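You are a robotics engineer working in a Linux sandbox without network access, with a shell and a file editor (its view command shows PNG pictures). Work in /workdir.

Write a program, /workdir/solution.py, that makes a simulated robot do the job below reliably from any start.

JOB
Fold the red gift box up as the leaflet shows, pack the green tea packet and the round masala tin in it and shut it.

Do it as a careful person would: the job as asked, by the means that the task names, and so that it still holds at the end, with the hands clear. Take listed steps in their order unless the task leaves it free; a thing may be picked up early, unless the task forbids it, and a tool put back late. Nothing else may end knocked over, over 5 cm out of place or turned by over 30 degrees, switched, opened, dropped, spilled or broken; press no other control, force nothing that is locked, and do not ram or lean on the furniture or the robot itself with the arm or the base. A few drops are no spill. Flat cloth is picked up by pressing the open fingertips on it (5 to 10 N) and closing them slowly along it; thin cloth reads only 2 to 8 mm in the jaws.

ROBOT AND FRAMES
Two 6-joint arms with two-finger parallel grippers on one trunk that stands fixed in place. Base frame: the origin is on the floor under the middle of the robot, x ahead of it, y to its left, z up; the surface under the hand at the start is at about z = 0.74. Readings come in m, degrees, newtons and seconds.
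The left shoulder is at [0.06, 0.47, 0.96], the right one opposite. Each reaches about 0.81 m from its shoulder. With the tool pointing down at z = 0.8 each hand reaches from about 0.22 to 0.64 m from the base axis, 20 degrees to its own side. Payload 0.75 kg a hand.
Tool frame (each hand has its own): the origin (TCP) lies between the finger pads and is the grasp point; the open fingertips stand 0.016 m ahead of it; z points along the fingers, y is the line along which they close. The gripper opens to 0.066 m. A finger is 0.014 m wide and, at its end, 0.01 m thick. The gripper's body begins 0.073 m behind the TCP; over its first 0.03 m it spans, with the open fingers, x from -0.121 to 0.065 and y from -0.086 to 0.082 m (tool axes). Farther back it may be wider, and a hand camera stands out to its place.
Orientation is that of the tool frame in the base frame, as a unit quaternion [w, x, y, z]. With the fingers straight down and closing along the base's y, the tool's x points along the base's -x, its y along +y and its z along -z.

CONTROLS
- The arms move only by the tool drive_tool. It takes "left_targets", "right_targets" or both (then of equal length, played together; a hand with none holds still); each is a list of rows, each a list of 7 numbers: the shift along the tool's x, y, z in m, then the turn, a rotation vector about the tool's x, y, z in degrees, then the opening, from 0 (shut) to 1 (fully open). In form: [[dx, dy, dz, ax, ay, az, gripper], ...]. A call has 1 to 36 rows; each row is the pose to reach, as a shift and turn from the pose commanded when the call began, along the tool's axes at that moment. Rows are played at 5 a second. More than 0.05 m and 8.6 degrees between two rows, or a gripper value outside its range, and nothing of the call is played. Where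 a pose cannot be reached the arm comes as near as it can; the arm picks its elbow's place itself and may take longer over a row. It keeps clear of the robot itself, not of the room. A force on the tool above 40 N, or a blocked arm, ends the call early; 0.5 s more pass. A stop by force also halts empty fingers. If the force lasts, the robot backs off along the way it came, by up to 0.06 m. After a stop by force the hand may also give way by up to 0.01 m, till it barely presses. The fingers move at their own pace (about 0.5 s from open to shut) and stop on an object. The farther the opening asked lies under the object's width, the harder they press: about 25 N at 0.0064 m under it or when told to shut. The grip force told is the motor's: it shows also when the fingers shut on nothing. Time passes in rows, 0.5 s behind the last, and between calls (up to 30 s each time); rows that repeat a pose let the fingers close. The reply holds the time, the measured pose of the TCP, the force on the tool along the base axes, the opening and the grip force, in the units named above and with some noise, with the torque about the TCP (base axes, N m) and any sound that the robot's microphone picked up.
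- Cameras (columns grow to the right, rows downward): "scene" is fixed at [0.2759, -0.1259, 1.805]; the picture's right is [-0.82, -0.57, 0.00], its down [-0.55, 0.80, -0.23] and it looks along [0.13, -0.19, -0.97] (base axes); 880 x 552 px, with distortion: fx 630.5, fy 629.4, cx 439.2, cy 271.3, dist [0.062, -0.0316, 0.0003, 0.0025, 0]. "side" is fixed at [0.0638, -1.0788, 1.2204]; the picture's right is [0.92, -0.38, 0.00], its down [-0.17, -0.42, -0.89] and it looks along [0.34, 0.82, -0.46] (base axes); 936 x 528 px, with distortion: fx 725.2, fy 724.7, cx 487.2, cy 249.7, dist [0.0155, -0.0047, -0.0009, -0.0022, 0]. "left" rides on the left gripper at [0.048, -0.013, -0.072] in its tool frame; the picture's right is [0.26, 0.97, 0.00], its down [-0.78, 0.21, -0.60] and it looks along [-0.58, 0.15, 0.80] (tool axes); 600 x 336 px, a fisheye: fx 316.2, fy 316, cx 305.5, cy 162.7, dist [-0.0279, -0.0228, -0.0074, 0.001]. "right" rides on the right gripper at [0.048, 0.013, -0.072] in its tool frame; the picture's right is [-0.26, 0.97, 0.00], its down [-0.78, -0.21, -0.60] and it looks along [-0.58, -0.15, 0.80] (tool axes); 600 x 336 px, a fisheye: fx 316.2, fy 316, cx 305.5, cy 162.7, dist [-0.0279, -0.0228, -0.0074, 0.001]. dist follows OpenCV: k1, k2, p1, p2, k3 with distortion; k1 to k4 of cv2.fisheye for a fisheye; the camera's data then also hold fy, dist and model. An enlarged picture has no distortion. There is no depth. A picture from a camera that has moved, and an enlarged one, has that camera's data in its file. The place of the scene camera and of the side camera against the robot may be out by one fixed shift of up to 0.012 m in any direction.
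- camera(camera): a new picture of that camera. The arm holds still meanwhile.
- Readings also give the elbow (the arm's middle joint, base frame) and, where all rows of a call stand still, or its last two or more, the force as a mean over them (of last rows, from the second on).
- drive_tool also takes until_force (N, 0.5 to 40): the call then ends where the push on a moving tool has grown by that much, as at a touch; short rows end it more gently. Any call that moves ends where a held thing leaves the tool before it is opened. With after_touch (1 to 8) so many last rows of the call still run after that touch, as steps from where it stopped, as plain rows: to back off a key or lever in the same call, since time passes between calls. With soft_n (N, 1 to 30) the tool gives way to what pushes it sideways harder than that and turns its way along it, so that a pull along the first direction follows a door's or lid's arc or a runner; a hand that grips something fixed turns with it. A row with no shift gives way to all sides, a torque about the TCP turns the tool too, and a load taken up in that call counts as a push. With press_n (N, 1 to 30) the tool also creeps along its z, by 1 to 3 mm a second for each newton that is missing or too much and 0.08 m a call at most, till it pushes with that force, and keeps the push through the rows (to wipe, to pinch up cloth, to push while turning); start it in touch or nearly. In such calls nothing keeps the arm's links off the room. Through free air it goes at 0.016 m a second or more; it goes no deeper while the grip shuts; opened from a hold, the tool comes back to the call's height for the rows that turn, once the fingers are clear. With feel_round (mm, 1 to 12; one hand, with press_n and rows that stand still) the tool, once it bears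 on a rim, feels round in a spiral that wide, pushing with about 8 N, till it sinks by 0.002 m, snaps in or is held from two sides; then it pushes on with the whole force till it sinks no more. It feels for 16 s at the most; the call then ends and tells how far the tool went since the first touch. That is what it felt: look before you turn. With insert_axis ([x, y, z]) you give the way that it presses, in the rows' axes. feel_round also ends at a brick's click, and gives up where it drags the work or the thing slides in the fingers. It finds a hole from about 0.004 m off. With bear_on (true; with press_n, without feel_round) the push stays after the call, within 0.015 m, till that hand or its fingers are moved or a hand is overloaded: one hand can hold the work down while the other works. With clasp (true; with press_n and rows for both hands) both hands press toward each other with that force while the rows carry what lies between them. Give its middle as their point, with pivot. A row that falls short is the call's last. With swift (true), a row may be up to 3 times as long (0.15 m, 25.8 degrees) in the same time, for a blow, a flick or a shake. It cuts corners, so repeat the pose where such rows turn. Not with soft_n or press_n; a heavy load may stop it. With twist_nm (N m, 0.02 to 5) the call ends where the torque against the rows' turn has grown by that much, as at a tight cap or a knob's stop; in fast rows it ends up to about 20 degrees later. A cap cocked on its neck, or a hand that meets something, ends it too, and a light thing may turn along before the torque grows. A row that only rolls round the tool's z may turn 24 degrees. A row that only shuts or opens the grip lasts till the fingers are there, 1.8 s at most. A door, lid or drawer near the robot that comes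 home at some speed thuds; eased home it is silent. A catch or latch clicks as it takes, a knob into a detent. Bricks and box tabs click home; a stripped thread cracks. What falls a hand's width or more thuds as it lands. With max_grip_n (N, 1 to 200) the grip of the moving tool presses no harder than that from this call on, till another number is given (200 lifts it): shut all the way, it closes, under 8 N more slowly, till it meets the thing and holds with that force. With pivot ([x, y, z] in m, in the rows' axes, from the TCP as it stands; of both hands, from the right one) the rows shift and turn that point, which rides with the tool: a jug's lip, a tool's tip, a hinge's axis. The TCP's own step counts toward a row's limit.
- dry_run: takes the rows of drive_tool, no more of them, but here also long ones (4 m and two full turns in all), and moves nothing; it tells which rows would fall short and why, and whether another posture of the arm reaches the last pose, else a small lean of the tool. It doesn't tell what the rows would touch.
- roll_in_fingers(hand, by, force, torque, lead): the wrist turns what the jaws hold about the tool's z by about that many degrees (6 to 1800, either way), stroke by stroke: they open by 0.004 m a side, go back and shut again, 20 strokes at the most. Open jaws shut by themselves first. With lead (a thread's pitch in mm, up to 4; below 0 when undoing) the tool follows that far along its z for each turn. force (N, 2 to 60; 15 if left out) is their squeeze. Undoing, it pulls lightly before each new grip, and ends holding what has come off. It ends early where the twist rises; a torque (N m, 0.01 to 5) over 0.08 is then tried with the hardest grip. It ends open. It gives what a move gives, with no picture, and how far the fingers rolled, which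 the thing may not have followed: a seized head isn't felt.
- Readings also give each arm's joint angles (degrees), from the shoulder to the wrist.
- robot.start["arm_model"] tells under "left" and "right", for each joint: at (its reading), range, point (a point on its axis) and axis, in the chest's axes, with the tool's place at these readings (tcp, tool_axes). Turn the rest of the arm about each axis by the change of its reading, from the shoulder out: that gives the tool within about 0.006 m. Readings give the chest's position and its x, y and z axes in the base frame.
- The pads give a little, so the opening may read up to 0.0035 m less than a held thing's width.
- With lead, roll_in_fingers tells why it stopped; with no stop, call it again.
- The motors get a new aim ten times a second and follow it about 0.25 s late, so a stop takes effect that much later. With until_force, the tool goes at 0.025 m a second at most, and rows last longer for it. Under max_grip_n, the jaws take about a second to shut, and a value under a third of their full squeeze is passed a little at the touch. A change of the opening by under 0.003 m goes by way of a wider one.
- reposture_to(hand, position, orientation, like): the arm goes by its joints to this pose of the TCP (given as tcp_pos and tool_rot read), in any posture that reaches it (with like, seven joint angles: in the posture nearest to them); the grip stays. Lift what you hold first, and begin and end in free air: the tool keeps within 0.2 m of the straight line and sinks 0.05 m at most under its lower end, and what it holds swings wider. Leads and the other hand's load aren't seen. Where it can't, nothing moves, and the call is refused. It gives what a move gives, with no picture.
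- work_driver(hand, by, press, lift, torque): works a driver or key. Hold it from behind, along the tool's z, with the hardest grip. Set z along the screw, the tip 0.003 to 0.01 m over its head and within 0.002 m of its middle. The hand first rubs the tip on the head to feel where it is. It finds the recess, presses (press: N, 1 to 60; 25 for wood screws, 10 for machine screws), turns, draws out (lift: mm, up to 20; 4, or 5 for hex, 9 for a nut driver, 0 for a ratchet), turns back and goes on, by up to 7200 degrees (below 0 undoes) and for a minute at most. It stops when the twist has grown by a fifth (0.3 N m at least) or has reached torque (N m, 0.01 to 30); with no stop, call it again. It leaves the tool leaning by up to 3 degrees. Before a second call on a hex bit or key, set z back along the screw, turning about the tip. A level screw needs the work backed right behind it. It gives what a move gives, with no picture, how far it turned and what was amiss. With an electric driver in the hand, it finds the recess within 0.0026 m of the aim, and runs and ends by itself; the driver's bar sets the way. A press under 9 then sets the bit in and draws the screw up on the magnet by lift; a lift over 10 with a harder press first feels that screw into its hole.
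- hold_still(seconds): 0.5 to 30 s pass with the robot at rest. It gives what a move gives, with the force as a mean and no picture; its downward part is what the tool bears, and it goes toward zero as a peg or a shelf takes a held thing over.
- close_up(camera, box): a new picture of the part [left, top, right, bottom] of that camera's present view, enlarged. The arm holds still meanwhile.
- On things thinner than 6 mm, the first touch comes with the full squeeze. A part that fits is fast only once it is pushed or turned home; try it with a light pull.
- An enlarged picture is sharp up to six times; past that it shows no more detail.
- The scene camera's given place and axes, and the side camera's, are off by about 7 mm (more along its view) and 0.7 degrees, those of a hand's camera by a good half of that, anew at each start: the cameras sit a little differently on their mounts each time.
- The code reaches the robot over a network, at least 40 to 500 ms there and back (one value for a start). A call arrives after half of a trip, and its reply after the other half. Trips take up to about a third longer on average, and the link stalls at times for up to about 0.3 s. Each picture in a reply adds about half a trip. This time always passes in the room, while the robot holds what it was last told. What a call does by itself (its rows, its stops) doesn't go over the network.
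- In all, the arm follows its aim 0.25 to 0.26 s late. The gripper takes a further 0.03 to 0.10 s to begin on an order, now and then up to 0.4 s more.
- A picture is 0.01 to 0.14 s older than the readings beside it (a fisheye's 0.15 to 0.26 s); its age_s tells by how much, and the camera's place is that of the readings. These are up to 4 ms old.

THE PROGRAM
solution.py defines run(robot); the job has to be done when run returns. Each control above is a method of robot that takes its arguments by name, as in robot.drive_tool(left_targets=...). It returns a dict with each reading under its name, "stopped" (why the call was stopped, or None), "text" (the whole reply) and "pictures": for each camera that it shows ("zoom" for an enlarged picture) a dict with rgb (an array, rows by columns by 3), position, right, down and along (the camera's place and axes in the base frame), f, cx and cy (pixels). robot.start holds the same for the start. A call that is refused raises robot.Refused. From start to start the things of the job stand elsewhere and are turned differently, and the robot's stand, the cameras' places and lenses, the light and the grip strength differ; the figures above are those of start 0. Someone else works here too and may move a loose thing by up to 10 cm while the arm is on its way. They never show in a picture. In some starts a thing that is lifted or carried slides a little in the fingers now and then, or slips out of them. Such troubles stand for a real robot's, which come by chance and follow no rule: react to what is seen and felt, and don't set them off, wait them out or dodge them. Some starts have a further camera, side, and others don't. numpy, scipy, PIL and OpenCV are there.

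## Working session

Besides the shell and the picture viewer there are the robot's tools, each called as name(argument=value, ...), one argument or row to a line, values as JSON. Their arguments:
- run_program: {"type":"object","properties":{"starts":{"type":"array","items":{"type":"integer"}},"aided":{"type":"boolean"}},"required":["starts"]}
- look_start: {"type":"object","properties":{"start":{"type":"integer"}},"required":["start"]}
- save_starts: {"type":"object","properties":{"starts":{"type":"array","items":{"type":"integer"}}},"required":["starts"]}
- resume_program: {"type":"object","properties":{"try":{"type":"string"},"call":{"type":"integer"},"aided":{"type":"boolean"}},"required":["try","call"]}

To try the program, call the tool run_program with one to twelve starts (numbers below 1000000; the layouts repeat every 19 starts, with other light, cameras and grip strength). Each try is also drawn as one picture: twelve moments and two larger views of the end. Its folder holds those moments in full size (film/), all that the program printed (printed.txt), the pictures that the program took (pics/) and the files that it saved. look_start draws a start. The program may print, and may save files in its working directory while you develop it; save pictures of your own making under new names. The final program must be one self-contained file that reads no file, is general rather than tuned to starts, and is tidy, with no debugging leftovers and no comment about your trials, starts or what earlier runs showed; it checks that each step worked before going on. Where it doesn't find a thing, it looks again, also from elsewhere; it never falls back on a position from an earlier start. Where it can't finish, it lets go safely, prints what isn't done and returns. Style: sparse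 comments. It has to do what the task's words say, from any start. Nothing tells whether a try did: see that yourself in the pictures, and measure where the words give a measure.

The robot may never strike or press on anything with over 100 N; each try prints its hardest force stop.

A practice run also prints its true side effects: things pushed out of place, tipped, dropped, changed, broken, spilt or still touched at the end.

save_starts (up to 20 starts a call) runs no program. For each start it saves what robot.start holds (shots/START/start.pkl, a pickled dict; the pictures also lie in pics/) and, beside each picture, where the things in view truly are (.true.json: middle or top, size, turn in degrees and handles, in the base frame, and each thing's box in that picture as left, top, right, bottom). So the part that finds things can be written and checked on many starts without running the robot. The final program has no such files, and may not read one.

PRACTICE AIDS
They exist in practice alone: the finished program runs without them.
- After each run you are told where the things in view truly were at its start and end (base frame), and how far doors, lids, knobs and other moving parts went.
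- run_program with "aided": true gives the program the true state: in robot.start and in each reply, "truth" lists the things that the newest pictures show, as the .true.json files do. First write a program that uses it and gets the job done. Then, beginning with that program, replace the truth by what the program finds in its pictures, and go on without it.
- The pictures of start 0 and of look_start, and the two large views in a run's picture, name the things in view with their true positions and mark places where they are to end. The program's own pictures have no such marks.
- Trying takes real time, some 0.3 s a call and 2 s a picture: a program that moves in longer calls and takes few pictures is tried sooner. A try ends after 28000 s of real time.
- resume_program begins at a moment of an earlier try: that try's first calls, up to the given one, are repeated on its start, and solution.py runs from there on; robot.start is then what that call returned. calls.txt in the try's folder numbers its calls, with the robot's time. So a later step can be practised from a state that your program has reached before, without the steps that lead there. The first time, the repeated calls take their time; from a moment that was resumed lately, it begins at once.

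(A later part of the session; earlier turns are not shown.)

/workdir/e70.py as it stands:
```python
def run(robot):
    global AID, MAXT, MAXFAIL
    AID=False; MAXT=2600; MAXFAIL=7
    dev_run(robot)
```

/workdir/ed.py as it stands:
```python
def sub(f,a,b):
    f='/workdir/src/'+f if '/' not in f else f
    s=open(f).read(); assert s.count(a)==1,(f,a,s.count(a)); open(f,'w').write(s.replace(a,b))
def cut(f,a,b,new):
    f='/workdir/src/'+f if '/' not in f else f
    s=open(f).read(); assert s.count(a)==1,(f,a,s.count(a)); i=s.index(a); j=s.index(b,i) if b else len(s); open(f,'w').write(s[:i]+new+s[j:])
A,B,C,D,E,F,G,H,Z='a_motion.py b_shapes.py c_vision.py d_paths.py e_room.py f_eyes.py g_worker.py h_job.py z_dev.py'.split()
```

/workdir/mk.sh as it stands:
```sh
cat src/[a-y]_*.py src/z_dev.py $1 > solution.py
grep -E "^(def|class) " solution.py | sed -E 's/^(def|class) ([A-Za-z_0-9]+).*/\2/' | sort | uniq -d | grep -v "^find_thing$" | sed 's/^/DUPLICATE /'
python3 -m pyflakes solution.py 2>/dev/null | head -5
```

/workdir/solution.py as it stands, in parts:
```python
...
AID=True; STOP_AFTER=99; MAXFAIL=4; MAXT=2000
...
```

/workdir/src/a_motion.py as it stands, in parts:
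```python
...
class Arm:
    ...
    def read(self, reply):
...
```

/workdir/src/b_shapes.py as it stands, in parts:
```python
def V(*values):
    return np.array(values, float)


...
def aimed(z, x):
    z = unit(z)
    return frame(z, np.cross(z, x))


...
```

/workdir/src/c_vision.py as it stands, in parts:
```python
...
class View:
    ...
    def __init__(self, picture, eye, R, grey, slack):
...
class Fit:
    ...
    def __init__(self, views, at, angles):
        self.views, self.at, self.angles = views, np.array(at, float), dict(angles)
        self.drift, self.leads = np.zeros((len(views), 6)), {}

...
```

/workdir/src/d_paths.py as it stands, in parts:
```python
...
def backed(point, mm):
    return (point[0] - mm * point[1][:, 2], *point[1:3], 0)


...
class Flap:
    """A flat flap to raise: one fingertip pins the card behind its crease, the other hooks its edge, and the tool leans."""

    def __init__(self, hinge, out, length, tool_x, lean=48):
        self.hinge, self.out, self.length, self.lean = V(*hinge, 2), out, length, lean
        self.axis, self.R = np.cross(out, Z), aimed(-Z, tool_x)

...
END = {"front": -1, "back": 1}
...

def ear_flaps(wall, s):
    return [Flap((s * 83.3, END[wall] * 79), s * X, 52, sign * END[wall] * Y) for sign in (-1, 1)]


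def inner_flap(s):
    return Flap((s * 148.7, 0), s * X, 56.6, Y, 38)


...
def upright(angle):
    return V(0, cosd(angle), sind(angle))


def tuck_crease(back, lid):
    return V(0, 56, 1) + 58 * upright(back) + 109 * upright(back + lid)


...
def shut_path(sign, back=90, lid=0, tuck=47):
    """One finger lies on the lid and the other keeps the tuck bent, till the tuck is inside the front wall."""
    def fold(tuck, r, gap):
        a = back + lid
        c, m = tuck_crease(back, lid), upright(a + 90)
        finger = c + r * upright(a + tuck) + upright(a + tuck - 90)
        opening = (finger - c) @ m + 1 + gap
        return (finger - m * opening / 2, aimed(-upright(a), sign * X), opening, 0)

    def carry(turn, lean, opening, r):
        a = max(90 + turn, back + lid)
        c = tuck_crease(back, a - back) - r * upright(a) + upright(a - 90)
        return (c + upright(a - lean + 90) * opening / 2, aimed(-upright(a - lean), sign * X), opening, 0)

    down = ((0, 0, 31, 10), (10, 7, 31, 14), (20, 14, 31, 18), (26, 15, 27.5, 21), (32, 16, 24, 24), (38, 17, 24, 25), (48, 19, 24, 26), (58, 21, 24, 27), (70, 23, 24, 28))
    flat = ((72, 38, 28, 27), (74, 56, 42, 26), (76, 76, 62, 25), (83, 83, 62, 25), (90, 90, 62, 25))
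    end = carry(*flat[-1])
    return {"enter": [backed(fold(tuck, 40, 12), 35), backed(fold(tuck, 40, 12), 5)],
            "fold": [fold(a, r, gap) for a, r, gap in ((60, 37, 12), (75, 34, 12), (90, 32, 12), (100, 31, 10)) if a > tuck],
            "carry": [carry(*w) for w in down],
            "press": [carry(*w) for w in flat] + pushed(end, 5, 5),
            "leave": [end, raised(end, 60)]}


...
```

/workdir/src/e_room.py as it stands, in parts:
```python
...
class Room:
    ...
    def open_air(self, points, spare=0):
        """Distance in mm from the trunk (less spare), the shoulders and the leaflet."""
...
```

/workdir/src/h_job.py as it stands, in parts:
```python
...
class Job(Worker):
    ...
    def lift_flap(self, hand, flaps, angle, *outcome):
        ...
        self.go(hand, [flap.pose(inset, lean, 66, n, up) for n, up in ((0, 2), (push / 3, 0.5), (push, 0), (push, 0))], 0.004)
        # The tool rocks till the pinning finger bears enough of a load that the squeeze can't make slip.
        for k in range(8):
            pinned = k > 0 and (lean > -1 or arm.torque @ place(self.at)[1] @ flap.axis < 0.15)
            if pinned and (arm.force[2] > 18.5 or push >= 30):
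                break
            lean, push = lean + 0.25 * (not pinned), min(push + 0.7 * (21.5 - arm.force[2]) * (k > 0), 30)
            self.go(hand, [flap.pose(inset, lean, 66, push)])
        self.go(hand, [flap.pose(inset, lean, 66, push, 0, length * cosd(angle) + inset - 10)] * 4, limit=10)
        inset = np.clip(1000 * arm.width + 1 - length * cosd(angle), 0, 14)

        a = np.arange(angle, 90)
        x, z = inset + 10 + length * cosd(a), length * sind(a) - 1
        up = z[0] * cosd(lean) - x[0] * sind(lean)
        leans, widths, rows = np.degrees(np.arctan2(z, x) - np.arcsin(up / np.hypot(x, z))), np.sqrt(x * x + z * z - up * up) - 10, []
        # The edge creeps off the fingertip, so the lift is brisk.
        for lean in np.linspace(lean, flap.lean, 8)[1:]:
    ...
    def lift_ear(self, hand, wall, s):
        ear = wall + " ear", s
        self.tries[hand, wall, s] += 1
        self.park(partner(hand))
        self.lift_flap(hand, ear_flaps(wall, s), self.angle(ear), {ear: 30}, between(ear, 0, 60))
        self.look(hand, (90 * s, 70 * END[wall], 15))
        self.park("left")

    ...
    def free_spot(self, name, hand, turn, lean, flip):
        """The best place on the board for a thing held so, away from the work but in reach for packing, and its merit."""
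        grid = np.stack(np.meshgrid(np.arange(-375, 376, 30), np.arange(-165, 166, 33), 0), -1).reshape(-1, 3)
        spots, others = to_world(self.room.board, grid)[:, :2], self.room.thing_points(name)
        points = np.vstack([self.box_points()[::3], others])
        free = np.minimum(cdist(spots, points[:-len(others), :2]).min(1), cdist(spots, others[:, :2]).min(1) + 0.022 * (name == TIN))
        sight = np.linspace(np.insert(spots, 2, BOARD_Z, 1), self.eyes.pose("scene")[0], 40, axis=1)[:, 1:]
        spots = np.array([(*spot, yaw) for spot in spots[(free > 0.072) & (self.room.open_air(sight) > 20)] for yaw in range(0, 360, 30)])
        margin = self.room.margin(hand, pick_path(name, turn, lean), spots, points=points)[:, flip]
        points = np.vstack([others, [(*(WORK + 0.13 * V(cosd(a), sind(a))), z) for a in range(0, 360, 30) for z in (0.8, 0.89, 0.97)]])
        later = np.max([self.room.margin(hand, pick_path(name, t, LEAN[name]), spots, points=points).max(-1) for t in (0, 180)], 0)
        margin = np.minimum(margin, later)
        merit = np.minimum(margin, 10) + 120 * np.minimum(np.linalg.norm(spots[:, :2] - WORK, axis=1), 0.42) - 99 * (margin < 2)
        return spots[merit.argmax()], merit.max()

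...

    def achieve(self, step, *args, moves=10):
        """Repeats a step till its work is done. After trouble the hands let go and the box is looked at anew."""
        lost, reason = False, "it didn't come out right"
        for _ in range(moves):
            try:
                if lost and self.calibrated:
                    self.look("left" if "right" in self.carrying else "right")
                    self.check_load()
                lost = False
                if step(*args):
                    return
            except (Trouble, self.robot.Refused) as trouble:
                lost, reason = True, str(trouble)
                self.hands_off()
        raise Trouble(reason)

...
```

```bash
cd /workdir; python3 - <<'E'
s=open('e71.py').read()
s=s[:s.index("PLAN=[")]+"PLAN=[('front',-1,None,dict(**k)) for k in (dict(side=-9,sq=8),dict(side=-6,sq=8),dict(side=-6,sq=10),dict(side=-6,sq=7))]\n"
open('e71.py','w').write(s)
E
sh mk.sh e71.py; cat mockB.txt
```

```text
LAYOUT 1
  total sim 1294 calls 388 cpu 101
LAYOUT 6
  total sim 1318 calls 400 cpu 105
LAYOUT 8
  total sim 1334 calls 402 cpu 109
LAYOUT 13
  total sim 1404 calls 429 cpu 107
LAYOUT 14
  total sim 1302 calls 394 cpu 89
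LAYOUT 15
  total sim 1369 calls 411 cpu 84
LAYOUT 16
```

resume_program(
  try="088_start67",
  call=174,
  aided=true,
)

```text
start 67: the program ran to its end; ended at 410 s after 40 calls; force stops 0; side effects: none; picture: runs/098_start67/film.png
truly, at the start (base frame, m): red gift box middle [0.303, -0.187, 0.747], turned -158.0 degrees; green tea packet middle [0.579, 0.129, 0.754], turned 48.0 degrees; red gift box inside top [0.305, -0.191, 0.748], turned -158.0 degrees; round masala tin middle [0.47, 0.064, 0.754], turned -68.0 degrees; red gift box back wall middle [0.335, -0.266, 0.747], turned to -0.0 degrees (shut 90.0, open 0.0); grey work board middle [0.371, -0.204, 0.743], turned -135.0 degrees; red gift box left back ear middle [0.435, -0.224, 0.747], turned to 0.0 degrees (shut 90.0, open 0.0); red gift box lid middle [0.367, -0.344, 0.747], turned to -0.0 degrees (shut 90.0, open 0.0); red gift box left lid wing middle [0.459, -0.308, 0.747], turned to 0.0 degrees (shut 90.0, open 0.0); red gift box left outer wall middle [0.41, -0.144, 0.747], turned to 0.0 degrees (shut 90.0, open 0.0); red gift box right back ear middle [0.234, -0.305, 0.747], turned to 0.0 degrees (shut 90.0, open 0.0); red gift box left wall top middle [0.439, -0.133, 0.747], turned to -0.0 degrees (shut 90.0, open 0.0); red gift box right lid wing middle [0.275, -0.383, 0.747], turned to 0.0 degrees (shut 90.0, open 0.0); red gift box tuck flap middle [0.397, -0.419, 0.747], turned to -0.0 degrees (shut 90.0, open 0.0); red gift box left inner wall middle [0.468, -0.121, 0.747], turned to -0.0 degrees (shut 90.0, open 0.0); red gift box right outer wall middle [0.197, -0.23, 0.747], turned to 0.0 degrees (shut 90.0, open 0.0)
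truly, at the end (base frame, m): red gift box middle [0.281, -0.208, 0.747], turned -163.0 degrees; green tea packet middle [0.579, 0.129, 0.754], turned 48.0 degrees; red gift box inside top [0.282, -0.212, 0.748], turned -163.0 degrees; round masala tin middle [0.418, 0.081, 0.754], turned -70.0 degrees; red gift box left front ear middle [0.356, -0.098, 0.76], turned to 32.5 degrees (shut 90.0, open 0.0); red gift box front wall middle [0.256, -0.127, 0.747], turned to 0.0 degrees (shut 90.0, open 0.0); red gift box left outer wall middle [0.391, -0.175, 0.747], turned to 0.0 degrees (shut 90.0, open 0.0); grey work board middle [0.371, -0.204, 0.743], turned -135.0 degrees; red gift box left wall top middle [0.421, -0.165, 0.747], turned to -0.2 degrees (shut 90.0, open 0.0); red gift box left inner wall middle [0.45, -0.156, 0.747], turned to 0.1 degrees (shut 90.0, open 0.0); red gift box right front ear middle [0.153, -0.16, 0.747], turned to 0.1 degrees (shut 90.0, open 0.0); red gift box left back ear middle [0.409, -0.256, 0.747], turned to 0.0 degrees (shut 90.0, open 0.0); red gift box back wall middle [0.306, -0.29, 0.747], turned to -0.1 degrees (shut 90.0, open 0.0); red gift box right outer wall middle [0.171, -0.242, 0.747], turned to -0.0 degrees (shut 90.0, open 0.0); red gift box right back ear middle [0.202, -0.32, 0.747], turned to 0.0 degrees (shut 90.0, open 0.0); red gift box lid middle [0.33, -0.37, 0.747], turned to 0.0 degrees (shut 90.0, open 0.0)
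truly, parts that move: red gift box back wall turns from 90 (shut) to 0 (open) degrees: -0 at the start, -0.1 to -0 on the way, -0.1 at the end; red gift box left back ear turns from 90 (shut) to 0 (open) degrees: 0 at the start, 0 to 0 on the way, 0 at the end; red gift box lid turns from 90 (shut) to 0 (open) degrees: -0 at the start, -0 to 0.1 on the way, 0 at the end; red gift box left lid wing turns from 90 (shut) to 0 (open) degrees: 0 at the start, 0 to 0 on the way, 0 at the end; red gift box left outer wall turns from 90 (shut) to 0 (open) degrees: 0 at the start, 0 to 0.1 on the way, 0 at the end; red gift box right back ear turns from 90 (shut) to 0 (open) degrees: 0 at the start, 0 to 0 on the way, 0 at the end; red gift box left wall top turns from 90 (shut) to 0 (open) degrees: -0 at the start, -0.2 to -0 on the way, -0.2 at the end; red gift box right lid wing turns from 90 (shut) to 0 (open) degrees: 0 at the start, 0 to 0 on the way, 0 at the end
{'side': -9, 'sq': 8} F21 ln-1.2 w60.6 | F20 ln-1.2 w60.6 g6 |  => 
{'side': -6, 'sq': 8} F19 ln-1.3 w61.7 | F20 ln-1.3 w61.7 g5 | fe-64 => fe-32
```

```bash
cd /workdir; python3 - <<'E'
from ed import *
sub(D,"def __init__(self, hinge, out, length, tool_x, lean=48):\n        self.hinge, self.out, self.length, self.lean = V(*hinge, 2), out, length, lean","def __init__(self, hinge, out, length, tool_x, lean, squeeze):\n        self.hinge, self.out, self.length, self.lean, self.squeeze = V(*hinge, 2), out, length, lean, squeeze")
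sub(D,"def ear_flaps(wall, s):\n    return [Flap((s * 83.3, END[wall] * 79), s * X, 52, sign * END[wall] * Y) for sign in (-1, 1)]","def ear_flaps(wall, s, along=85):\n    return [Flap((s * 83.3, END[wall] * along), s * X, 52, sign * END[wall] * Y, 48, 8) for sign in (-1, 1)]")
sub(D,"56.6, Y, 38)","56.6, Y, 38, 10)")
sub(H,"* 4, limit=10)","* 4, limit=flap.squeeze)")
sub(H,"""        ear = wall + " ear", s
        self.tries[hand, wall, s] += 1
""","""        ear, along = (wall + " ear", s), (85, 82, 79)[self.tries[hand, wall, s] % 3]
        self.tries[hand, wall, s] += 1
""")
sub(H,"self.lift_flap(hand, ear_flaps(wall, s), self","self.lift_flap(hand, ear_flaps(wall, s, along), self")
sub(H,"moves=10","moves=14")
E
sed -n '/^STEP 1 /,/^STEP 2/p' runs/088_start57/log.txt | cut -c1-150;  grep -A25 -m1 "STEP 14" runs/088_start57/log.txt | cut -c1-150; sed -n '/^def thing_features/,$p;/^THINGS/,$p' src/c_vision.py | awk '!s[$0]++' | cut -c1-220
```

```text
STEP 1 clear_place call 66 t128
   thing 68 mas 480 0 score 0.85 err [-0.9 -1.4  0. ]
   thing 69 mas 24 0 score 0.96 err [-1.8 -1.6  0. ]
   thing 71 tea 480 0 score 0.99 err [ 0.4 -1.8  0.3]
   thing 72 tea 24 0 score 1.00 err [-0.8 -2.3 -0.6]
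   thing 76 mas 42 0 score 0.92 err [-0.6 -1.1  0. ]
   thing 92 tea 120 0 score 0.99 err [ 0.  -1.5  0.3]
   thing 92 mas 120 0 score 0.14 err [-1.4 -6.2  0. ]
STEP 1 clear_place call 92 t201
   thing 95 tea 42 0 score 0.66 err [-0.5 -2.1  0.3]
   thing 109 mas 120 0 score 0.15 err [-0.  -4.8  0. ]
   thing 109 tea 120 0 score 0.01 err [ -78.6 -120.   -86.6]
STEP 1 clear_place call 109 t241
STEP 2 get_ready left call 109 t241
STEP 14 pack round masala tin call 705 t1507
   thing 710 tea 120 0 score 0.02 err [-21.4 120.5   4. ]
   thing 710 mas 120 0 score 0.03 err [112.    8.3   0. ]
   thing 714 mas 480 0 score 0.16 err [590.7 158.1   0. ]
   thing 715 mas 24 0 score 0.15 err [591.2 158.6   0. ]
   thing 715 mas 480 0 score 0.13 err [528.7 234.8   0. ]
   thing 716 mas 24 0 score 0.15 err [527.2 233.2   0. ]
   thing 716 mas 480 0 score 0.16 err [458.7 242.8   0. ]
   thing 717 mas 24 0 score 0.16 err [453.1 241.3   0. ]
   thing 721 mas 240 0 score 0.18 err [361.2 160.6   0. ]
   thing 727 mas 240 0 score 0.12 err [600.5 382.4   0. ]
   thing 733 mas 240 0 score 0.62 err [ 5.1 -0.   0. ]
  slide 734 right [ 28. -56.  38.] 0 [   0.42    -0.134 -404.359] [   0.435   -0.16  -397.5  ]
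   glance 739 t1587 289/307 e -0.9 -1.4 0.5  
   look 749 t1602 476/499 e -1.1 -0.8 -0.3  | f90 b85 fe+90 be+90 o+90 r+88 i+91 fe-90 be-90 o-90 r-88 i-91
  slid off by [-1.4 -0.3 -0.6]
   thing 754 mas 42 0 score 0.16 err [  55.5 -141.5    0. ]
   thing 757 mas 480 0 score 0.15 err [610.1  64.9   0. ]
   thing 758 mas 24 0 score 0.15 err [610.6  64.6   0. ]
   thing 758 mas 480 0 score 0.13 err [548.1 140.9   0. ]
   thing 759 mas 24 0 score 0.15 err [546.6 139.3   0. ]
   thing 759 mas 480 0 score 0.16 err [475.3 146.8   0. ]
   thing 760 mas 24 0 score 0.15 err [481.  149.8   0. ]
   thing 764 mas 240 0 score 0.19 err [379.9  66.    0. ]
   thing 770 mas 240 0 score 0.12 err [620.4 287.7   0. ]
   thing 776 mas 240 0 score 0.89 err [ 3.  -1.9  0. ]
```

View /workdir/runs/088_start57/film.png

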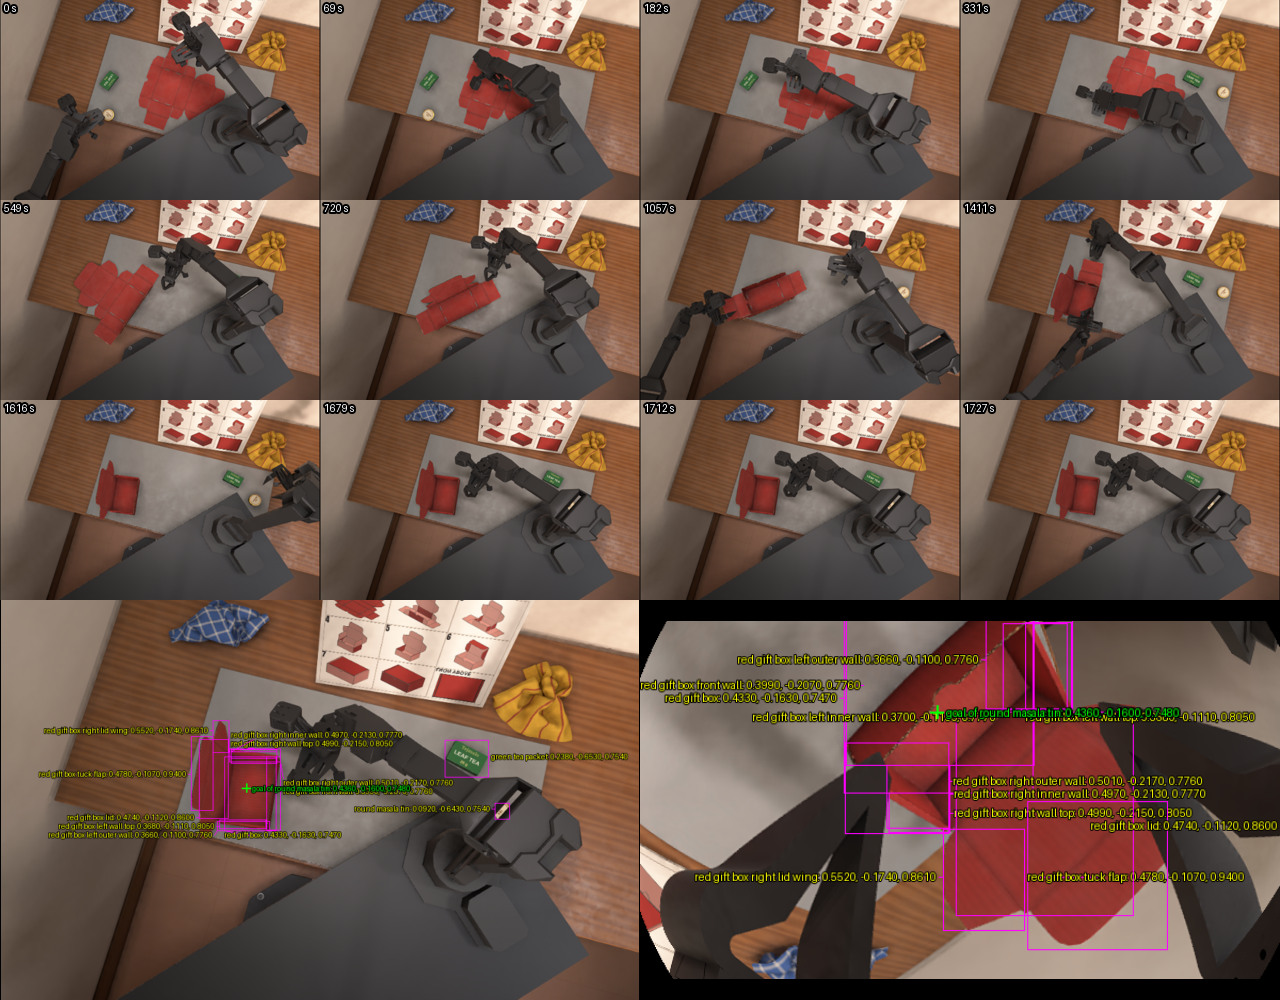

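```bash
cd /workdir; python3 - <<'E'
from ed import *
cut(D,"    def fold(tuck, r, gap):","    def carry(turn",'''    def fold(tuck, gap):
        a = back + lid
        c, m = tuck_crease(back, lid), upright(a + 90)
        # The fingertip bears by its outer corner till the tuck is square to the lid, then by its inner one.
        finger = c + (42 * upright(a + tuck) - 10 * m if tuck < 90 else 32 * upright(a + tuck)) + upright(a + tuck - 90)
        opening = (finger - c) @ m + 1 + gap
        return (finger - m * opening / 2, aimed(-upright(a), sign * X), opening, 0)

''')
cut(D,"    down = ((0, 0, 31, 10)","    flat = ((72","    down = ((0, 0, 27.5, 17), (10, 7, 27.5, 20.5), (20, 14, 24, 22), (32, 16, 24, 23), (40, 17, 24, 24), (48, 19, 24, 24.5), (58, 21, 24, 25.5), (70, 23, 24, 26.5))\n")
cut(D,'''    return {"enter": [backed(fold(tuck, 40, 12), 35)''','''            "carry":''','''    return {"enter": [backed(fold(tuck, 24), 35), backed(fold(tuck, 24), 5)],
            "fold": [fold(a, gap) for a, gap in ((60, 24), (75, 22), (90, 21), (102, 21), (113, 12)) if a > tuck],
''')
sub(H,'''        spots = np.array([(*spot, yaw) for spot in spots[(free > 0.072) & (self.room.open_air(sight) > 20)] for yaw in range(0, 360, 30)])
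''','''        airy = self.room.open_air(sight)
        good = (free > 0.072) & (airy > 20)
        spots, airy = np.array([(*spot, yaw) for spot in spots[good] for yaw in range(0, 360, 30)]), np.repeat(airy[good], 12)
''')
sub(H,"0.42) - 99 * (margin < 2)","0.42) + 0.15 * np.minimum(airy, 125) - 99 * (margin < 2)")
E
sed -n '/^def shut_path/,/^def press_lid/p' src/d_paths.py; cat mockB.txt | tail -8; grep -B3 -A3 -E "STOP 259|REFUSED" runs/088_start72/log.txt | cut -c1-220; grep -B2 -A3 "TROUBLE 167" runs/088_start61/log.txt | cut -c1-200; for n in 0 13 10; do UPTO=make_handle OMP_NUM_THREADS=1 python3 mock.py -v $n | cut -c1-330 | grep -E "LAYOUT|clear"; done
```

```text
def shut_path(sign, back=90, lid=0, tuck=47):
    """One finger lies on the lid and the other keeps the tuck bent, till the tuck is inside the front wall."""
    def fold(tuck, gap):
        a = back + lid
        c, m = tuck_crease(back, lid), upright(a + 90)
        # The fingertip bears by its outer corner till the tuck is square to the lid, then by its inner one.
        finger = c + (42 * upright(a + tuck) - 10 * m if tuck < 90 else 32 * upright(a + tuck)) + upright(a + tuck - 90)
        opening = (finger - c) @ m + 1 + gap
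        return (finger - m * opening / 2, aimed(-upright(a), sign * X), opening, 0)

    def carry(turn, lean, opening, r):
        a = max(90 + turn, back + lid)
        c = tuck_crease(back, a - back) - r * upright(a) + upright(a - 90)
        return (c + upright(a - lean + 90) * opening / 2, aimed(-upright(a - lean), sign * X), opening, 0)

    down = ((0, 0, 27.5, 17), (10, 7, 27.5, 20.5), (20, 14, 24, 22), (32, 16, 24, 23), (40, 17, 24, 24), (48, 19, 24, 24.5), (58, 21, 24, 25.5), (70, 23, 24, 26.5))
    flat = ((72, 38, 28, 27), (74, 56, 42, 26), (76, 76, 62, 25), (83, 83, 62, 25), (90, 90, 62, 25))
    end = carry(*flat[-1])
    return {"enter": [backed(fold(tuck, 24), 35), backed(fold(tuck, 24), 5)],
            "fold": [fold(a, gap) for a, gap in ((60, 24), (75, 22), (90, 21), (102, 21), (113, 12)) if a > tuck],
            "carry": [carry(*w) for w in down],
            "press": [carry(*w) for w in flat] + pushed(end, 5, 5),
            "leave": [end, raised(end, 60)]}


def press_lid_path(slope, turn):
  total sim 1302 calls 394 cpu 89
LAYOUT 15
  total sim 1369 calls 411 cpu 84
LAYOUT 16
  total sim 1286 calls 384 cpu 99
LAYOUT 17
  total sim 1285 calls 386 cpu 95
LAYOUT 18
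   look 240 t443 606/618 e 0.7 1.9 0.5  | f85
  slid off by [1.1 0.2 0.1]
   glance 244 t449 278/279 e 1.0 1.8 0.5  
  STOP 259 stopped in row 7 (right hand): the held thing left the tool; the commanded pose is now the measured one
  STOP 260 stopped in row 1 (right hand): the held thing left the tool; the commanded pose is now the measured one
   look 268 t481 494/501 e 0.0 1.8 0.1  | f85 be+24
STEP 5 raise_wall back call 268 t481
--
STEP 6 crease_side 1 call 348 t630
STEP 7 fold_ear back 1 call 348 t630
   glance 355 t647 330/340 e 0.7 0.6 0.1  
  REFUSED 359 reposture_to it found no way there; nothing moved
  TROUBLE 359 it found no way there; nothing moved ['fold_ear', 'enter', 'reach', 'travel_to', 'travel']
   look 365 t665 499/515 e -0.0 0.9 -0.1  | f84 b82 i+22
STEP 7 fold_ear back 1 call 365 t665
STEP 3 make_handle call 149 t315
   glance 153 t328 378/382 e -0.1 0.2 -0.4  
  TROUBLE 167 the right hand can't reach [ 0.388 -0.19   0.817] ['make_handle', 'lift_ear', 'lift_flap', 'go', 'move']
  STOP 168 stopped in row 2 (right hand): the held thing left the tool; the commanded pose is now the measured one
   look 177 t368 589/611 e -1.1 -0.2 -0.6  | be+35
STEP 3 make_handle call 177 t368
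LAYOUT 0
   clear_place sim 84 cpu 15  pick('right', 330, 15, 0) down[ 0.268 -0.678 60. ] pick('right', 0, 15, 0) down[ 0.162 -0.784 0. ]
LAYOUT 13
   clear_place sim 97 cpu 13  pick('right', 300, 15, 0) down[ 0.285 -0.66 90. ] pick('right', 180, 15, 0) down[ 0.137 -0.809 150. ]
LAYOUT 10
   clear_place sim 26 cpu 4  pick('left', 330, 15, 0) down[ 0.519 0.178 300. ]
```

```bash
cd /workdir; (OMP_NUM_THREADS=1 python3 mock.py -v 0 10 | cut -c1-200 > mockA.txt 2>&1 &); sed -n '/^class Fit/,/^def red_middle/p' src/c_vision.py | cut -c1-200; sed -n '/^def track/,/^def /p' src/c_vision.py
```

```text
class Fit:
    """The box's place and hinge angles as they fit some views. Each view gets a small shift and turn of its own."""

    def __init__(self, views, at, angles):
        self.views, self.at, self.angles = views, np.array(at, float), dict(angles)
        self.drift, self.leads = np.zeros((len(views), 6)), {}

    def locked(self):
        return [name for s in (1, -1) if is_rolled(self.angles, s) for name in rolled_side(s)]

    def edges(self, k, angles=None, without=()):
        view, (origin, B) = self.views[k], place(self.at)
        origin, B = origin + B @ self.drift[k, :3] / 1000, B @ exp(np.radians(self.drift[k, 3:]))
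        edges = contour(angles or self.angles, (view.eye - origin) @ B * 1000)
        without = {*without, *[(wall + " ear", s) for wall in ("front", "back") for s in (1, -1) if is_rolled(angles or self.angles, s)]}
        keep = ~np.isin(edges[3], [i for i, name in enumerate(NAMES) if set(lineage(name)) & without])
        P, across, on_red, owner, far = (e[keep] for e in edges)
        return P, across, owner, (origin + P @ B.T / 1000, across @ B.T, on_red, far)

    def matches(self, angles=None, reach=1.5):
        """Per view its edges, the panel of each, which are found and which are in sight but missing."""
        for k, view in enumerate(self.views):
            _, _, owner, edges = self.edges(k, angles)
            if len(owner):
                strength, offsets, sight = responses(view, *edges, reach)
                hit = (strength * np.exp(-0.25 * (offsets / reach) ** 2)).max(1) > 0.22
                yield view, edges, owner, hit, sight & ~hit

    def score(self):
        """Per panel, how many of its edge points are found and how many are in sight."""
        found, seen = np.zeros((2, len(NAMES)))
        for _, _, owner, hit, missing in self.matches():
            found += np.bincount(owner, hit, len(NAMES))
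            seen += np.bincount(owner, hit | missing, len(NAMES))
        return found, seen

    def merit(self, option={}, reach=2.5):
        total = 0
        for view, (points, _, on_red, far), _, hit, missing in self.matches({**self.angles, **option}, reach):
            pixels, size = view.pixels(points), 2.2 * view.picture["f"] / np.median(far)
            total += sum(w * distinct(pixels[which], size) for w, which in ((1, hit), (-0.8, missing & ~on_red), (-0.35, missing & on_red)))
        return total

    def search(self, span, turn, step, without=()):
        """Tries places on a grid round the present one."""
        line = np.arange(-span, span + 0.1, step) / 1000
        shifts = np.stack(np.meshgrid(line, line, 0), -1).reshape(-1, 1, 3)
        start, best = self.at, -np.inf
        for yaw in np.arange(-turn, turn + 0.1, step / 2.5):
            self.at, total = start + (0, 0, yaw), -np.linalg.norm(shifts[:, 0], axis=1) * 20 - abs(yaw) * 0.02
            for k, view in enumerate(self.views):
                points, across, on_red, _ = self.edges(k, without=without)[3]
                points, gap = points[~on_red][::2] + shifts, across[~on_red][::2] * 0.0009 * step
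                inner, outer = view.sample(view.layers, points - gap), view.sample(view.layers, points + gap + gap * 1.5 / step)
                total += (inner[..., 1] * outer[..., 2] - 0.5 * inner[..., 2] - 0.5 * outer[..., 1]).sum(1)
            if total.max() > best:
                best, found = total.max(), self.at + shifts[total.argmax(), 0]
        self.at = found

    def holds(self, least=60):
        found, seen = (count.sum() for count in self.score())
        return found >= max(least, 0.55 * seen)

    def choose(self, options):
        """Takes the best of several sets of angles, favouring those near the present one, and notes its lead over unlike ones."""
        values = np.array([list(option.values()) for option in options], float)
        change = np.abs(values - [self.angles.get(name, 0) for name in options[0]]).sum(1)
        merits = [self.merit(option) for option in options] - 0.15 * np.minimum(change, 40)
        best = merits.argmax()
        self.angles.update(options[best])
        self.leads[next(iter(options[0]))] = merits[best] - merits[np.abs(values - values[best]).sum(1) > 20].max(initial=-np.inf)

    def settle(self, unsure):
        """Finds the place by the panels whose angles are known, then the other angles among their options."""
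        names = {name for options in unsure for name in options[0]}
        self.refine({name: 2 for name in self.angles if name not in names}, without=names)
        for options in sorted(unsure, key=lambda options: len(lineage(next(iter(options[0]))))):
            self.choose(options)
        self.refine({name: 5 if name in names else 2 for name in self.angles})
        return self

    def review(self):
        """Tries other angles for each panel whose edges are not where they should be."""
        found, seen = self.score()
        for k, name in list(enumerate(NAMES))[1:]:
            if seen[k] > 5 and found[k] < 0.45 * seen[k] and name[0] != "rim" and name not in self.locked():
                kept, angle, merit = dict(self.angles), self.angles.get(name, 0), self.merit()
                self.choose(between(name, max(angle - 72, -20), min(angle + 72, 130), 4))
                if abs(self.angles[name] - angle) > 5 and self.merit() > merit + 10:
                    self.refine({name: 5})
                    found, seen = self.score()
                else:
                    self.angles = kept

    def refine(self, loose, reaches=(7, 5, 3.5, 2.5, 2), without=(), slack=20):
        """Moves the model onto the nearest edges. loose tells by how many degrees each hinge may be out."""
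        loose = {name: spread for name, spread in loose.items() if name not in self.locked()}
        hinges, n = list(loose), 3 + len(loose)
        spread = np.r_[[slack, slack, slack / 2], list(loose.values()), np.concatenate([np.repeat(v.slack, 3) for v in self.views])]
        moved = np.r_[np.zeros(n), self.drift.ravel()]
        for reach in reaches:
            J, error, weight = [np.zeros((0, len(spread)))], [[]], [[]]
            placed = unfold(self.angles)
            for k, view in enumerate(self.views):
                P, across, owner, edges = self.edges(k, without=without)
                if not len(P):
                    continue
                strength, offsets, _ = responses(view, *edges, reach)
                best = (strength * np.exp(-0.5 * (offsets / reach) ** 2))[:, 1:-1].argmax(1) + 1
                a, b, c = (strength[np.arange(len(P)), best + i] for i in (-1, 0, 1))
                pixel = 2 * (offsets[:, 1] - offsets[:, 0])
                error.append(offsets[np.arange(len(P)), best] + np.clip((c - a) / np.maximum(4 * b - 2 * a - 2 * c, 1e-3), -1, 1) * pixel / 2)
                weight.append((b > 0.22) / (0.8 + pixel ** 2 + 0.15 * reach ** 2))
                rows, moment = np.zeros((len(P), len(spread))), np.radians(np.cross(P, across))
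                rows[:, :3] = np.c_[across[:, :2], moment[:, 2]]
                rows[:, n + 6 * k:n + 6 * k + 6] = np.c_[across, moment]
                for j, name in enumerate(hinges):
                    (R, t), (_, at, out, _) = placed[name], PANELS[name]
                    rides = np.array([name in lineage(other) for other in NAMES])[owner]
                    rows[:, 3 + j] = rides * np.radians(np.cross(P - R @ V(*at, 1) - t, across) @ R @ np.cross(V(*out, 0), Z))
                J.append(rows)
            J, error, weight = np.vstack(J), np.concatenate(error), np.concatenate(weight)
            d = np.zeros(len(spread))
            for width in np.linspace(reach, max(reach / 4, 0.7), 7):
                w = weight / (1 + ((error - J @ d) / width) ** 2) ** 2
                self.doubt = np.linalg.inv(J.T @ (J * w[:, None]) + np.diag(spread ** -2.0))
                d = self.doubt @ (J.T @ (w * error) - moved / spread ** 2)
            moved += d
            self.at = self.at + np.r_[(place(self.at)[1] @ V(*d[:2], 0))[:2] / 1000, d[2]]
            self.angles.update({name: self.angles.get(name, 0) + d[3 + j] for j, name in enumerate(hinges)})
            self.drift = moved[n:].reshape(-1, 6).copy()


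def track(views, at, angles, unsure, span):
    """The better of two fits: one from where the box was, and one from the best place within span mm of that."""
    near, far, names = Fit(views, at, angles), Fit(views, at, angles), {name for options in unsure for name in options[0]}
    far.search(span, span / 2.5, span / 10 + 3, names)
    far.search(span / 10 + 2, span / 25 + 1.5, 3, names)
    fits = [far] + [near] * bool(distance(near.at, far.at) > 7)
    best = max((fit.settle(unsure) for fit in fits), key=lambda fit: fit.merit(reach=1.5))
    best.review()
    return best


def top_view(view, image, low, high, z, step):
    x, y = np.meshgrid(np.arange(low[0], high[0], step), np.arange(low[1], high[1], step))
    points = np.dstack([x, y, np.full(x.shape, z)])
    return view.sample(image, points), points


def red_middle(view):
def track(views, at, angles, unsure, span):
    """The better of two fits: one from where the box was, and one from the best place within span mm of that."""
    near, far, names = Fit(views, at, angles), Fit(views, at, angles), {name for options in unsure for name in options[0]}
    far.search(span, span / 2.5, span / 10 + 3, names)
    far.search(span / 10 + 2, span / 25 + 1.5, 3, names)
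    fits = [far] + [near] * bool(distance(near.at, far.at) > 7)
    best = max((fit.settle(unsure) for fit in fits), key=lambda fit: fit.merit(reach=1.5))
    best.review()
    return best


def top_view(view, image, low, high, z, step):
```

```bash
cd /workdir; while pgrep -f "mock.py" >/dev/null; do sleep 5; done; tail -5 mockB.txt; grep -E "LAYOUT|TROUBLE|Stop|pack|room|shut|tuck|handle|total" mockA.txt
```

```text
  total sim 1285 calls 386 cpu 95
LAYOUT 18
  total sim 1312 calls 390 cpu 99
LAYOUT 0
  total sim 1401 calls 424 cpu 117
LAYOUT 0
   make_handle sim 32 cpu 4  L
   pack round masala tin sim 75 cpu 7  [r[ 28. -59.] [ 0.405 -0.16 -390. ]] L pick('right', 180, 20, 0) downNone L
   make_room sim 20 cpu 0  L
   pack green tea packet sim 40 cpu 5  pick('right', 0, 12, 0) downNone L
   fold_tuck sim 47 cpu 4  [r[ 28. -59.] [ 0.405 -0.16 -457.5 ]] L L
   shut_lid sim 32 cpu 1  L
  total sim 1405 calls 424 cpu 117
LAYOUT 10
   make_handle sim 58 cpu 7  [r[-115. 0.] [ 0.405 -0.08 -158. ]] L L
   pack round masala tin sim 64 cpu 5  pick('left', 0, 20, 0) downNone L
   make_room sim 21 cpu 1  L
   pack green tea packet sim 65 cpu 5  RAKED pick('left', 180, 12, 0) downNone L
   fold_tuck sim 48 cpu 3  [r[ 28. -59.] [ 0.39 -0.14 -97.5 ]] L L
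   shut_lid sim 32 cpu 1  L
  total sim 1376 calls 416 cpu 101
```

```bash
cd /workdir; cp -r src src_bak_0512; sh mk.sh e70.py; python3 -c "compile(open('solution.py').read(),'s','exec')"
```

```text
(no output)
```

run_program(
  starts=[76,78,79,80,81,83,85,86,87,88,89,93],
  aided=true,
)

```text
start 76: the program ran to its end; ended at 1737 s after 893 calls; force stops 0; side effects: none; picture: runs/099_start76/film.png
truly, at the start (base frame, m): red gift box middle [0.369, -0.361, 0.747], turned 130.0 degrees; green tea packet middle [0.541, -0.13, 0.754], turned 113.0 degrees; red gift box inside top [0.366, -0.363, 0.748], turned 130.0 degrees; round masala tin middle [0.395, -0.047, 0.754], turned 16.0 degrees; red gift box back wall middle [0.304, -0.416, 0.747], turned to -0.0 degrees (shut 90.0, open 0.0); grey work board middle [0.31, -0.402, 0.743], turned -135.0 degrees; red gift box right back ear middle [0.236, -0.332, 0.747], turned to 0.0 degrees (shut 90.0, open 0.0); red gift box lid middle [0.24, -0.47, 0.747], turned to -0.0 degrees (shut 90.0, open 0.0); red gift box right lid wing middle [0.175, -0.395, 0.747], turned to 0.0 degrees (shut 90.0, open 0.0); red gift box right outer wall middle [0.295, -0.273, 0.747], turned to 0.0 degrees (shut 90.0, open 0.0); red gift box left back ear middle [0.375, -0.497, 0.747], turned to 0.0 degrees (shut 90.0, open 0.0); red gift box right wall top middle [0.275, -0.249, 0.747], turned to -0.0 degrees (shut 90.0, open 0.0); red gift box left lid wing middle [0.303, -0.546, 0.747], turned to 0.0 degrees (shut 90.0, open 0.0); red gift box right inner wall middle [0.255, -0.225, 0.747], turned to -0.0 degrees (shut 90.0, open 0.0); red gift box tuck flap middle [0.179, -0.522, 0.747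], turned to -0.0 degrees (shut 90.0, open 0.0); red gift box right front ear middle [0.364, -0.224, 0.747], turned to -0.0 degrees (shut 90.0, open 0.0)
truly, at the end (base frame, m): red gift box middle [0.402, -0.161, 0.747], turned -45.0 degrees; green tea packet middle [0.163, -0.785, 0.754], turned -1.0 degrees; red gift box inside top [0.405, -0.158, 0.748], turned -45.0 degrees; round masala tin middle [0.269, -0.679, 0.754], turned 75.0 degrees; grey work board middle [0.31, -0.401, 0.743], turned -135.0 degrees; leaflet middle [0.535, -0.663, 0.873], turned -130.0 degrees; red gift box right front ear middle [0.439, -0.242, 0.774], turned to 89.5 degrees (shut 90.0, open 0.0); red gift box front wall middle [0.362, -0.201, 0.776], turned to 89.9 degrees (shut 90.0, open 0.0); red gift box right wall top middle [0.461, -0.22, 0.805], turned to 87.9 degrees (shut 90.0, open 0.0); red gift box right outer wall middle [0.463, -0.221, 0.776], turned to 89.5 degrees (shut 90.0, open 0.0); red gift box right inner wall middle [0.459, -0.218, 0.777], turned to 91.4 degrees (shut 90.0, open 0.0); red gift box right lid wing middle [0.519, -0.184, 0.861], turned to 0.4 degrees (shut 90.0, open 0.0); red gift box tuck flap middle [0.454, -0.108, 0.94], turned to -0.0 degrees (shut 90.0, open 0.0); red gift box right back ear middle [0.485, -0.196, 0.776], turned to 89.5 degrees (shut 90.0, open 0.0); red gift box lid middle [0.449, -0.114, 0.859], turned to -0.4 degrees (shut 90.0, open 0.0); red gift box left front ear middle [0.32, -0.124, 0.774], turned to 89.5 degrees (shut 90.0, open 0.0)
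truly, parts that move: red gift box back wall turns from 90 (shut) to 0 (open) degrees: -0 at the start, -0.2 to 145.4 on the way, 84.9 at the end; red gift box right back ear turns from 90 (shut) to 0 (open) degrees: 0 at the start, -25.8 to 151 on the way, 89.5 at the end; red gift box lid turns from 90 (shut) to 0 (open) degrees: -0 at the start, -0.4 to 0.8 on the way, -0.4 at the end; red gift box right lid wing turns from 90 (shut) to 0 (open) degrees: 0 at the start, 0 to 0.7 on the way, 0.4 at the end; red gift box right outer wall turns from 90 (shut) to 0 (open) degrees: 0 at the start, -0.1 to 89.8 on the way, 89.5 at the end; red gift box left back ear turns from 90 (shut) to 0 (open) degrees: 0 at the start, -11.2 to 148.6 on the way, 89.5 at the end; red gift box right wall top turns from 90 (shut) to 0 (open) degrees: -0 at the start, -1.2 to 95.4 on the way, 87.9 at the end; red gift box left lid wing turns from 90 (shut) to 0 (open) degrees: 0 at the start, 0 to 1.3 on the way, 1.1 at the end

start 78: the program ran to its end; ended at 1592 s after 799 calls; force stops 0; side effects: none; picture: runs/099_start78/film.png
truly, at the start (base frame, m): red gift box middle [0.325, -0.111, 0.747], turned -90.0 degrees; green tea packet middle [0.382, 0.158, 0.754], turned 99.0 degrees; red gift box inside top [0.329, -0.111, 0.748], turned -90.0 degrees; round masala tin middle [0.373, 0.263, 0.754], turned -116.0 degrees; red gift box back wall middle [0.411, -0.111, 0.747], turned to -0.0 degrees (shut 90.0, open 0.0); red gift box left inner wall middle [0.325, 0.066, 0.747], turned to -0.0 degrees (shut 90.0, open 0.0); grey work board middle [0.398, -0.111, 0.743], turned -90.0 degrees; red gift box front wall middle [0.241, -0.112, 0.747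], turned to 0.0 degrees (shut 90.0, open 0.0); red gift box right outer wall middle [0.326, -0.226, 0.747], turned to 0.0 degrees (shut 90.0, open 0.0); red gift box left wall top middle [0.325, 0.035, 0.747], turned to -0.0 degrees (shut 90.0, open 0.0); red gift box right back ear middle [0.409, -0.219, 0.747], turned to 0.0 degrees (shut 90.0, open 0.0); red gift box right front ear middle [0.243, -0.22, 0.747], turned to -0.0 degrees (shut 90.0, open 0.0); red gift box left outer wall middle [0.325, 0.004, 0.747], turned to 0.0 degrees (shut 90.0, open 0.0); red gift box right wall top middle [0.326, -0.257, 0.747], turned to -0.0 degrees (shut 90.0, open 0.0); red gift box left back ear middle [0.408, -0.003, 0.747], turned to 0.0 degrees (shut 90.0, open 0.0); red gift box left front ear middle [0.242, -0.003, 0.747], turned to -0.0 degrees (shut 90.0, open 0.0)
truly, at the end (base frame, m): red gift box middle [0.391, -0.159, 0.747], turned -88.0 degrees; green tea packet middle [0.396, -0.135, 0.756], turned -178.0 degrees; red gift box inside top [0.395, -0.159, 0.748], turned -88.0 degrees; round masala tin middle [0.415, -0.201, 0.756], turned -20.0 degrees; red gift box right wall top middle [0.394, -0.243, 0.805], turned to 88.0 degrees (shut 90.0, open 0.0); red gift box right front ear middle [0.362, -0.244, 0.774], turned to 89.5 degrees (shut 90.0, open 0.0); red gift box right outer wall middle [0.394, -0.245, 0.776], turned to 89.5 degrees (shut 90.0, open 0.0); red gift box right inner wall middle [0.394, -0.24, 0.777], turned to 91.2 degrees (shut 90.0, open 0.0); red gift box right lid wing middle [0.398, -0.235, 0.781], turned to 92.6 degrees (shut 90.0, open 0.0); red gift box right back ear middle [0.427, -0.241, 0.776], turned to 89.5 degrees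 (shut 90.0, open 0.0); red gift box lid middle [0.396, -0.159, 0.803], turned to 95.8 degrees (shut 90.0, open 0.0); red gift box front wall middle [0.335, -0.161, 0.776], turned to 89.8 degrees (shut 90.0, open 0.0); red gift box tuck flap middle [0.339, -0.161, 0.775], turned to 83.3 degrees (shut 90.0, open 0.0); red gift box back wall middle [0.448, -0.157, 0.776], turned to 86.4 degrees (shut 90.0, open 0.0)
truly, parts that move: red gift box back wall turns from 90 (shut) to 0 (open) degrees: -0 at the start, -0.2 to 145.8 on the way, 86.4 at the end; red gift box left inner wall turns from 90 (shut) to 0 (open) degrees: -0 at the start, -0.1 to 106.8 on the way, 90.8 at the end; red gift box front wall turns from 90 (shut) to 0 (open) degrees: 0 at the start, -0.5 to 145.8 on the way, 89.8 at the end; red gift box right outer wall turns from 90 (shut) to 0 (open) degrees: 0 at the start, -0.1 to 90 on the way, 89.5 at the end; red gift box left wall top turns from 90 (shut) to 0 (open) degrees: -0 at the start, -1.1 to 90.8 on the way, 88.5 at the end; red gift box right back ear turns from 90 (shut) to 0 (open) degrees: 0 at the start, -27.1 to 149.6 on the way, 89.5 at the end; red gift box right front ear turns from 90 (shut) to 0 (open) degrees: -0 at the start, -27.5 to 151.8 on the way, 89.5 at the end; red gift box left outer wall turns from 90 (shut) to 0 (open) degrees: 0 at the start, -0.1 to 89.7 on the way, 89.5 at the end

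start 79: the program ran to its end; ended at 1603 s after 825 calls; force stops 0; side effects: none; picture: runs/099_start79/film.png
truly, at the start (base frame, m): red gift box middle [0.384, -0.132, 0.747], turned -90.0 degrees; green tea packet middle [0.422, 0.133, 0.754], turned -43.0 degrees; red gift box inside top [0.388, -0.132, 0.748], turned -90.0 degrees; round masala tin middle [0.309, 0.208, 0.754], turned 61.0 degrees; red gift box left inner wall middle [0.384, 0.045, 0.747], turned to -0.0 degrees (shut 90.0, open 0.0); red gift box left wall top middle [0.384, 0.014, 0.747], turned to -0.0 degrees (shut 90.0, open 0.0); red gift box right outer wall middle [0.384, -0.247, 0.747], turned to 0.0 degrees (shut 90.0, open 0.0); red gift box right wall top middle [0.384, -0.278, 0.747], turned to -0.0 degrees (shut 90.0, open 0.0); red gift box right front ear middle [0.301, -0.24, 0.747], turned to -0.0 degrees (shut 90.0, open 0.0); red gift box front wall middle [0.299, -0.132, 0.747], turned to 0.0 degrees (shut 90.0, open 0.0); red gift box left front ear middle [0.301, -0.024, 0.747], turned to -0.0 degrees (shut 90.0, open 0.0); red gift box left outer wall middle [0.384, -0.017, 0.747], turned to 0.0 degrees (shut 90.0, open 0.0); red gift box right back ear middle [0.468, -0.24, 0.747], turned to 0.0 degrees (shut 90.0, open 0.0); red gift box back wall middle [0.469, -0.132, 0.747], turned to -0.0 degrees (shut 90.0, open 0.0); grey work board middle [0.457, -0.132, 0.743], turned -90.0 degrees; red gift box right inner wall middle [0.384, -0.309, 0.747], turned to -0.0 degrees (shut 90.0, open 0.0)
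truly, at the end (base frame, m): red gift box middle [0.388, -0.158, 0.747], turned -88.0 degrees; green tea packet middle [0.395, -0.135, 0.756], turned -178.0 degrees; red gift box inside top [0.392, -0.157, 0.748], turned -88.0 degrees; round masala tin middle [0.413, -0.198, 0.756], turned -167.0 degrees; red gift box right wall top middle [0.391, -0.241, 0.805], turned to 88.5 degrees (shut 90.0, open 0.0); red gift box right front ear middle [0.359, -0.242, 0.775], turned to 89.5 degrees (shut 90.0, open 0.0); red gift box right outer wall middle [0.391, -0.243, 0.776], turned to 89.5 degrees (shut 90.0, open 0.0); red gift box right inner wall middle [0.391, -0.238, 0.777], turned to 90.8 degrees (shut 90.0, open 0.0); red gift box right lid wing middle [0.395, -0.234, 0.782], turned to 93.3 degrees (shut 90.0, open 0.0); red gift box right back ear middle [0.424, -0.24, 0.776], turned to 89.5 degrees (shut 90.0, open 0.0); red gift box lid middle [0.394, -0.157, 0.804], turned to 95.2 degrees (shut 90.0, open 0.0); red gift box tuck flap middle [0.337, -0.159, 0.777], turned to 83.9 degrees (shut 90.0, open 0.0); red gift box front wall middle [0.332, -0.159, 0.776], turned to 89.0 degrees (shut 90.0, open 0.0); red gift box back wall middle [0.446, -0.156, 0.776], turned to 85.9 degrees (shut 90.0, open 0.0)
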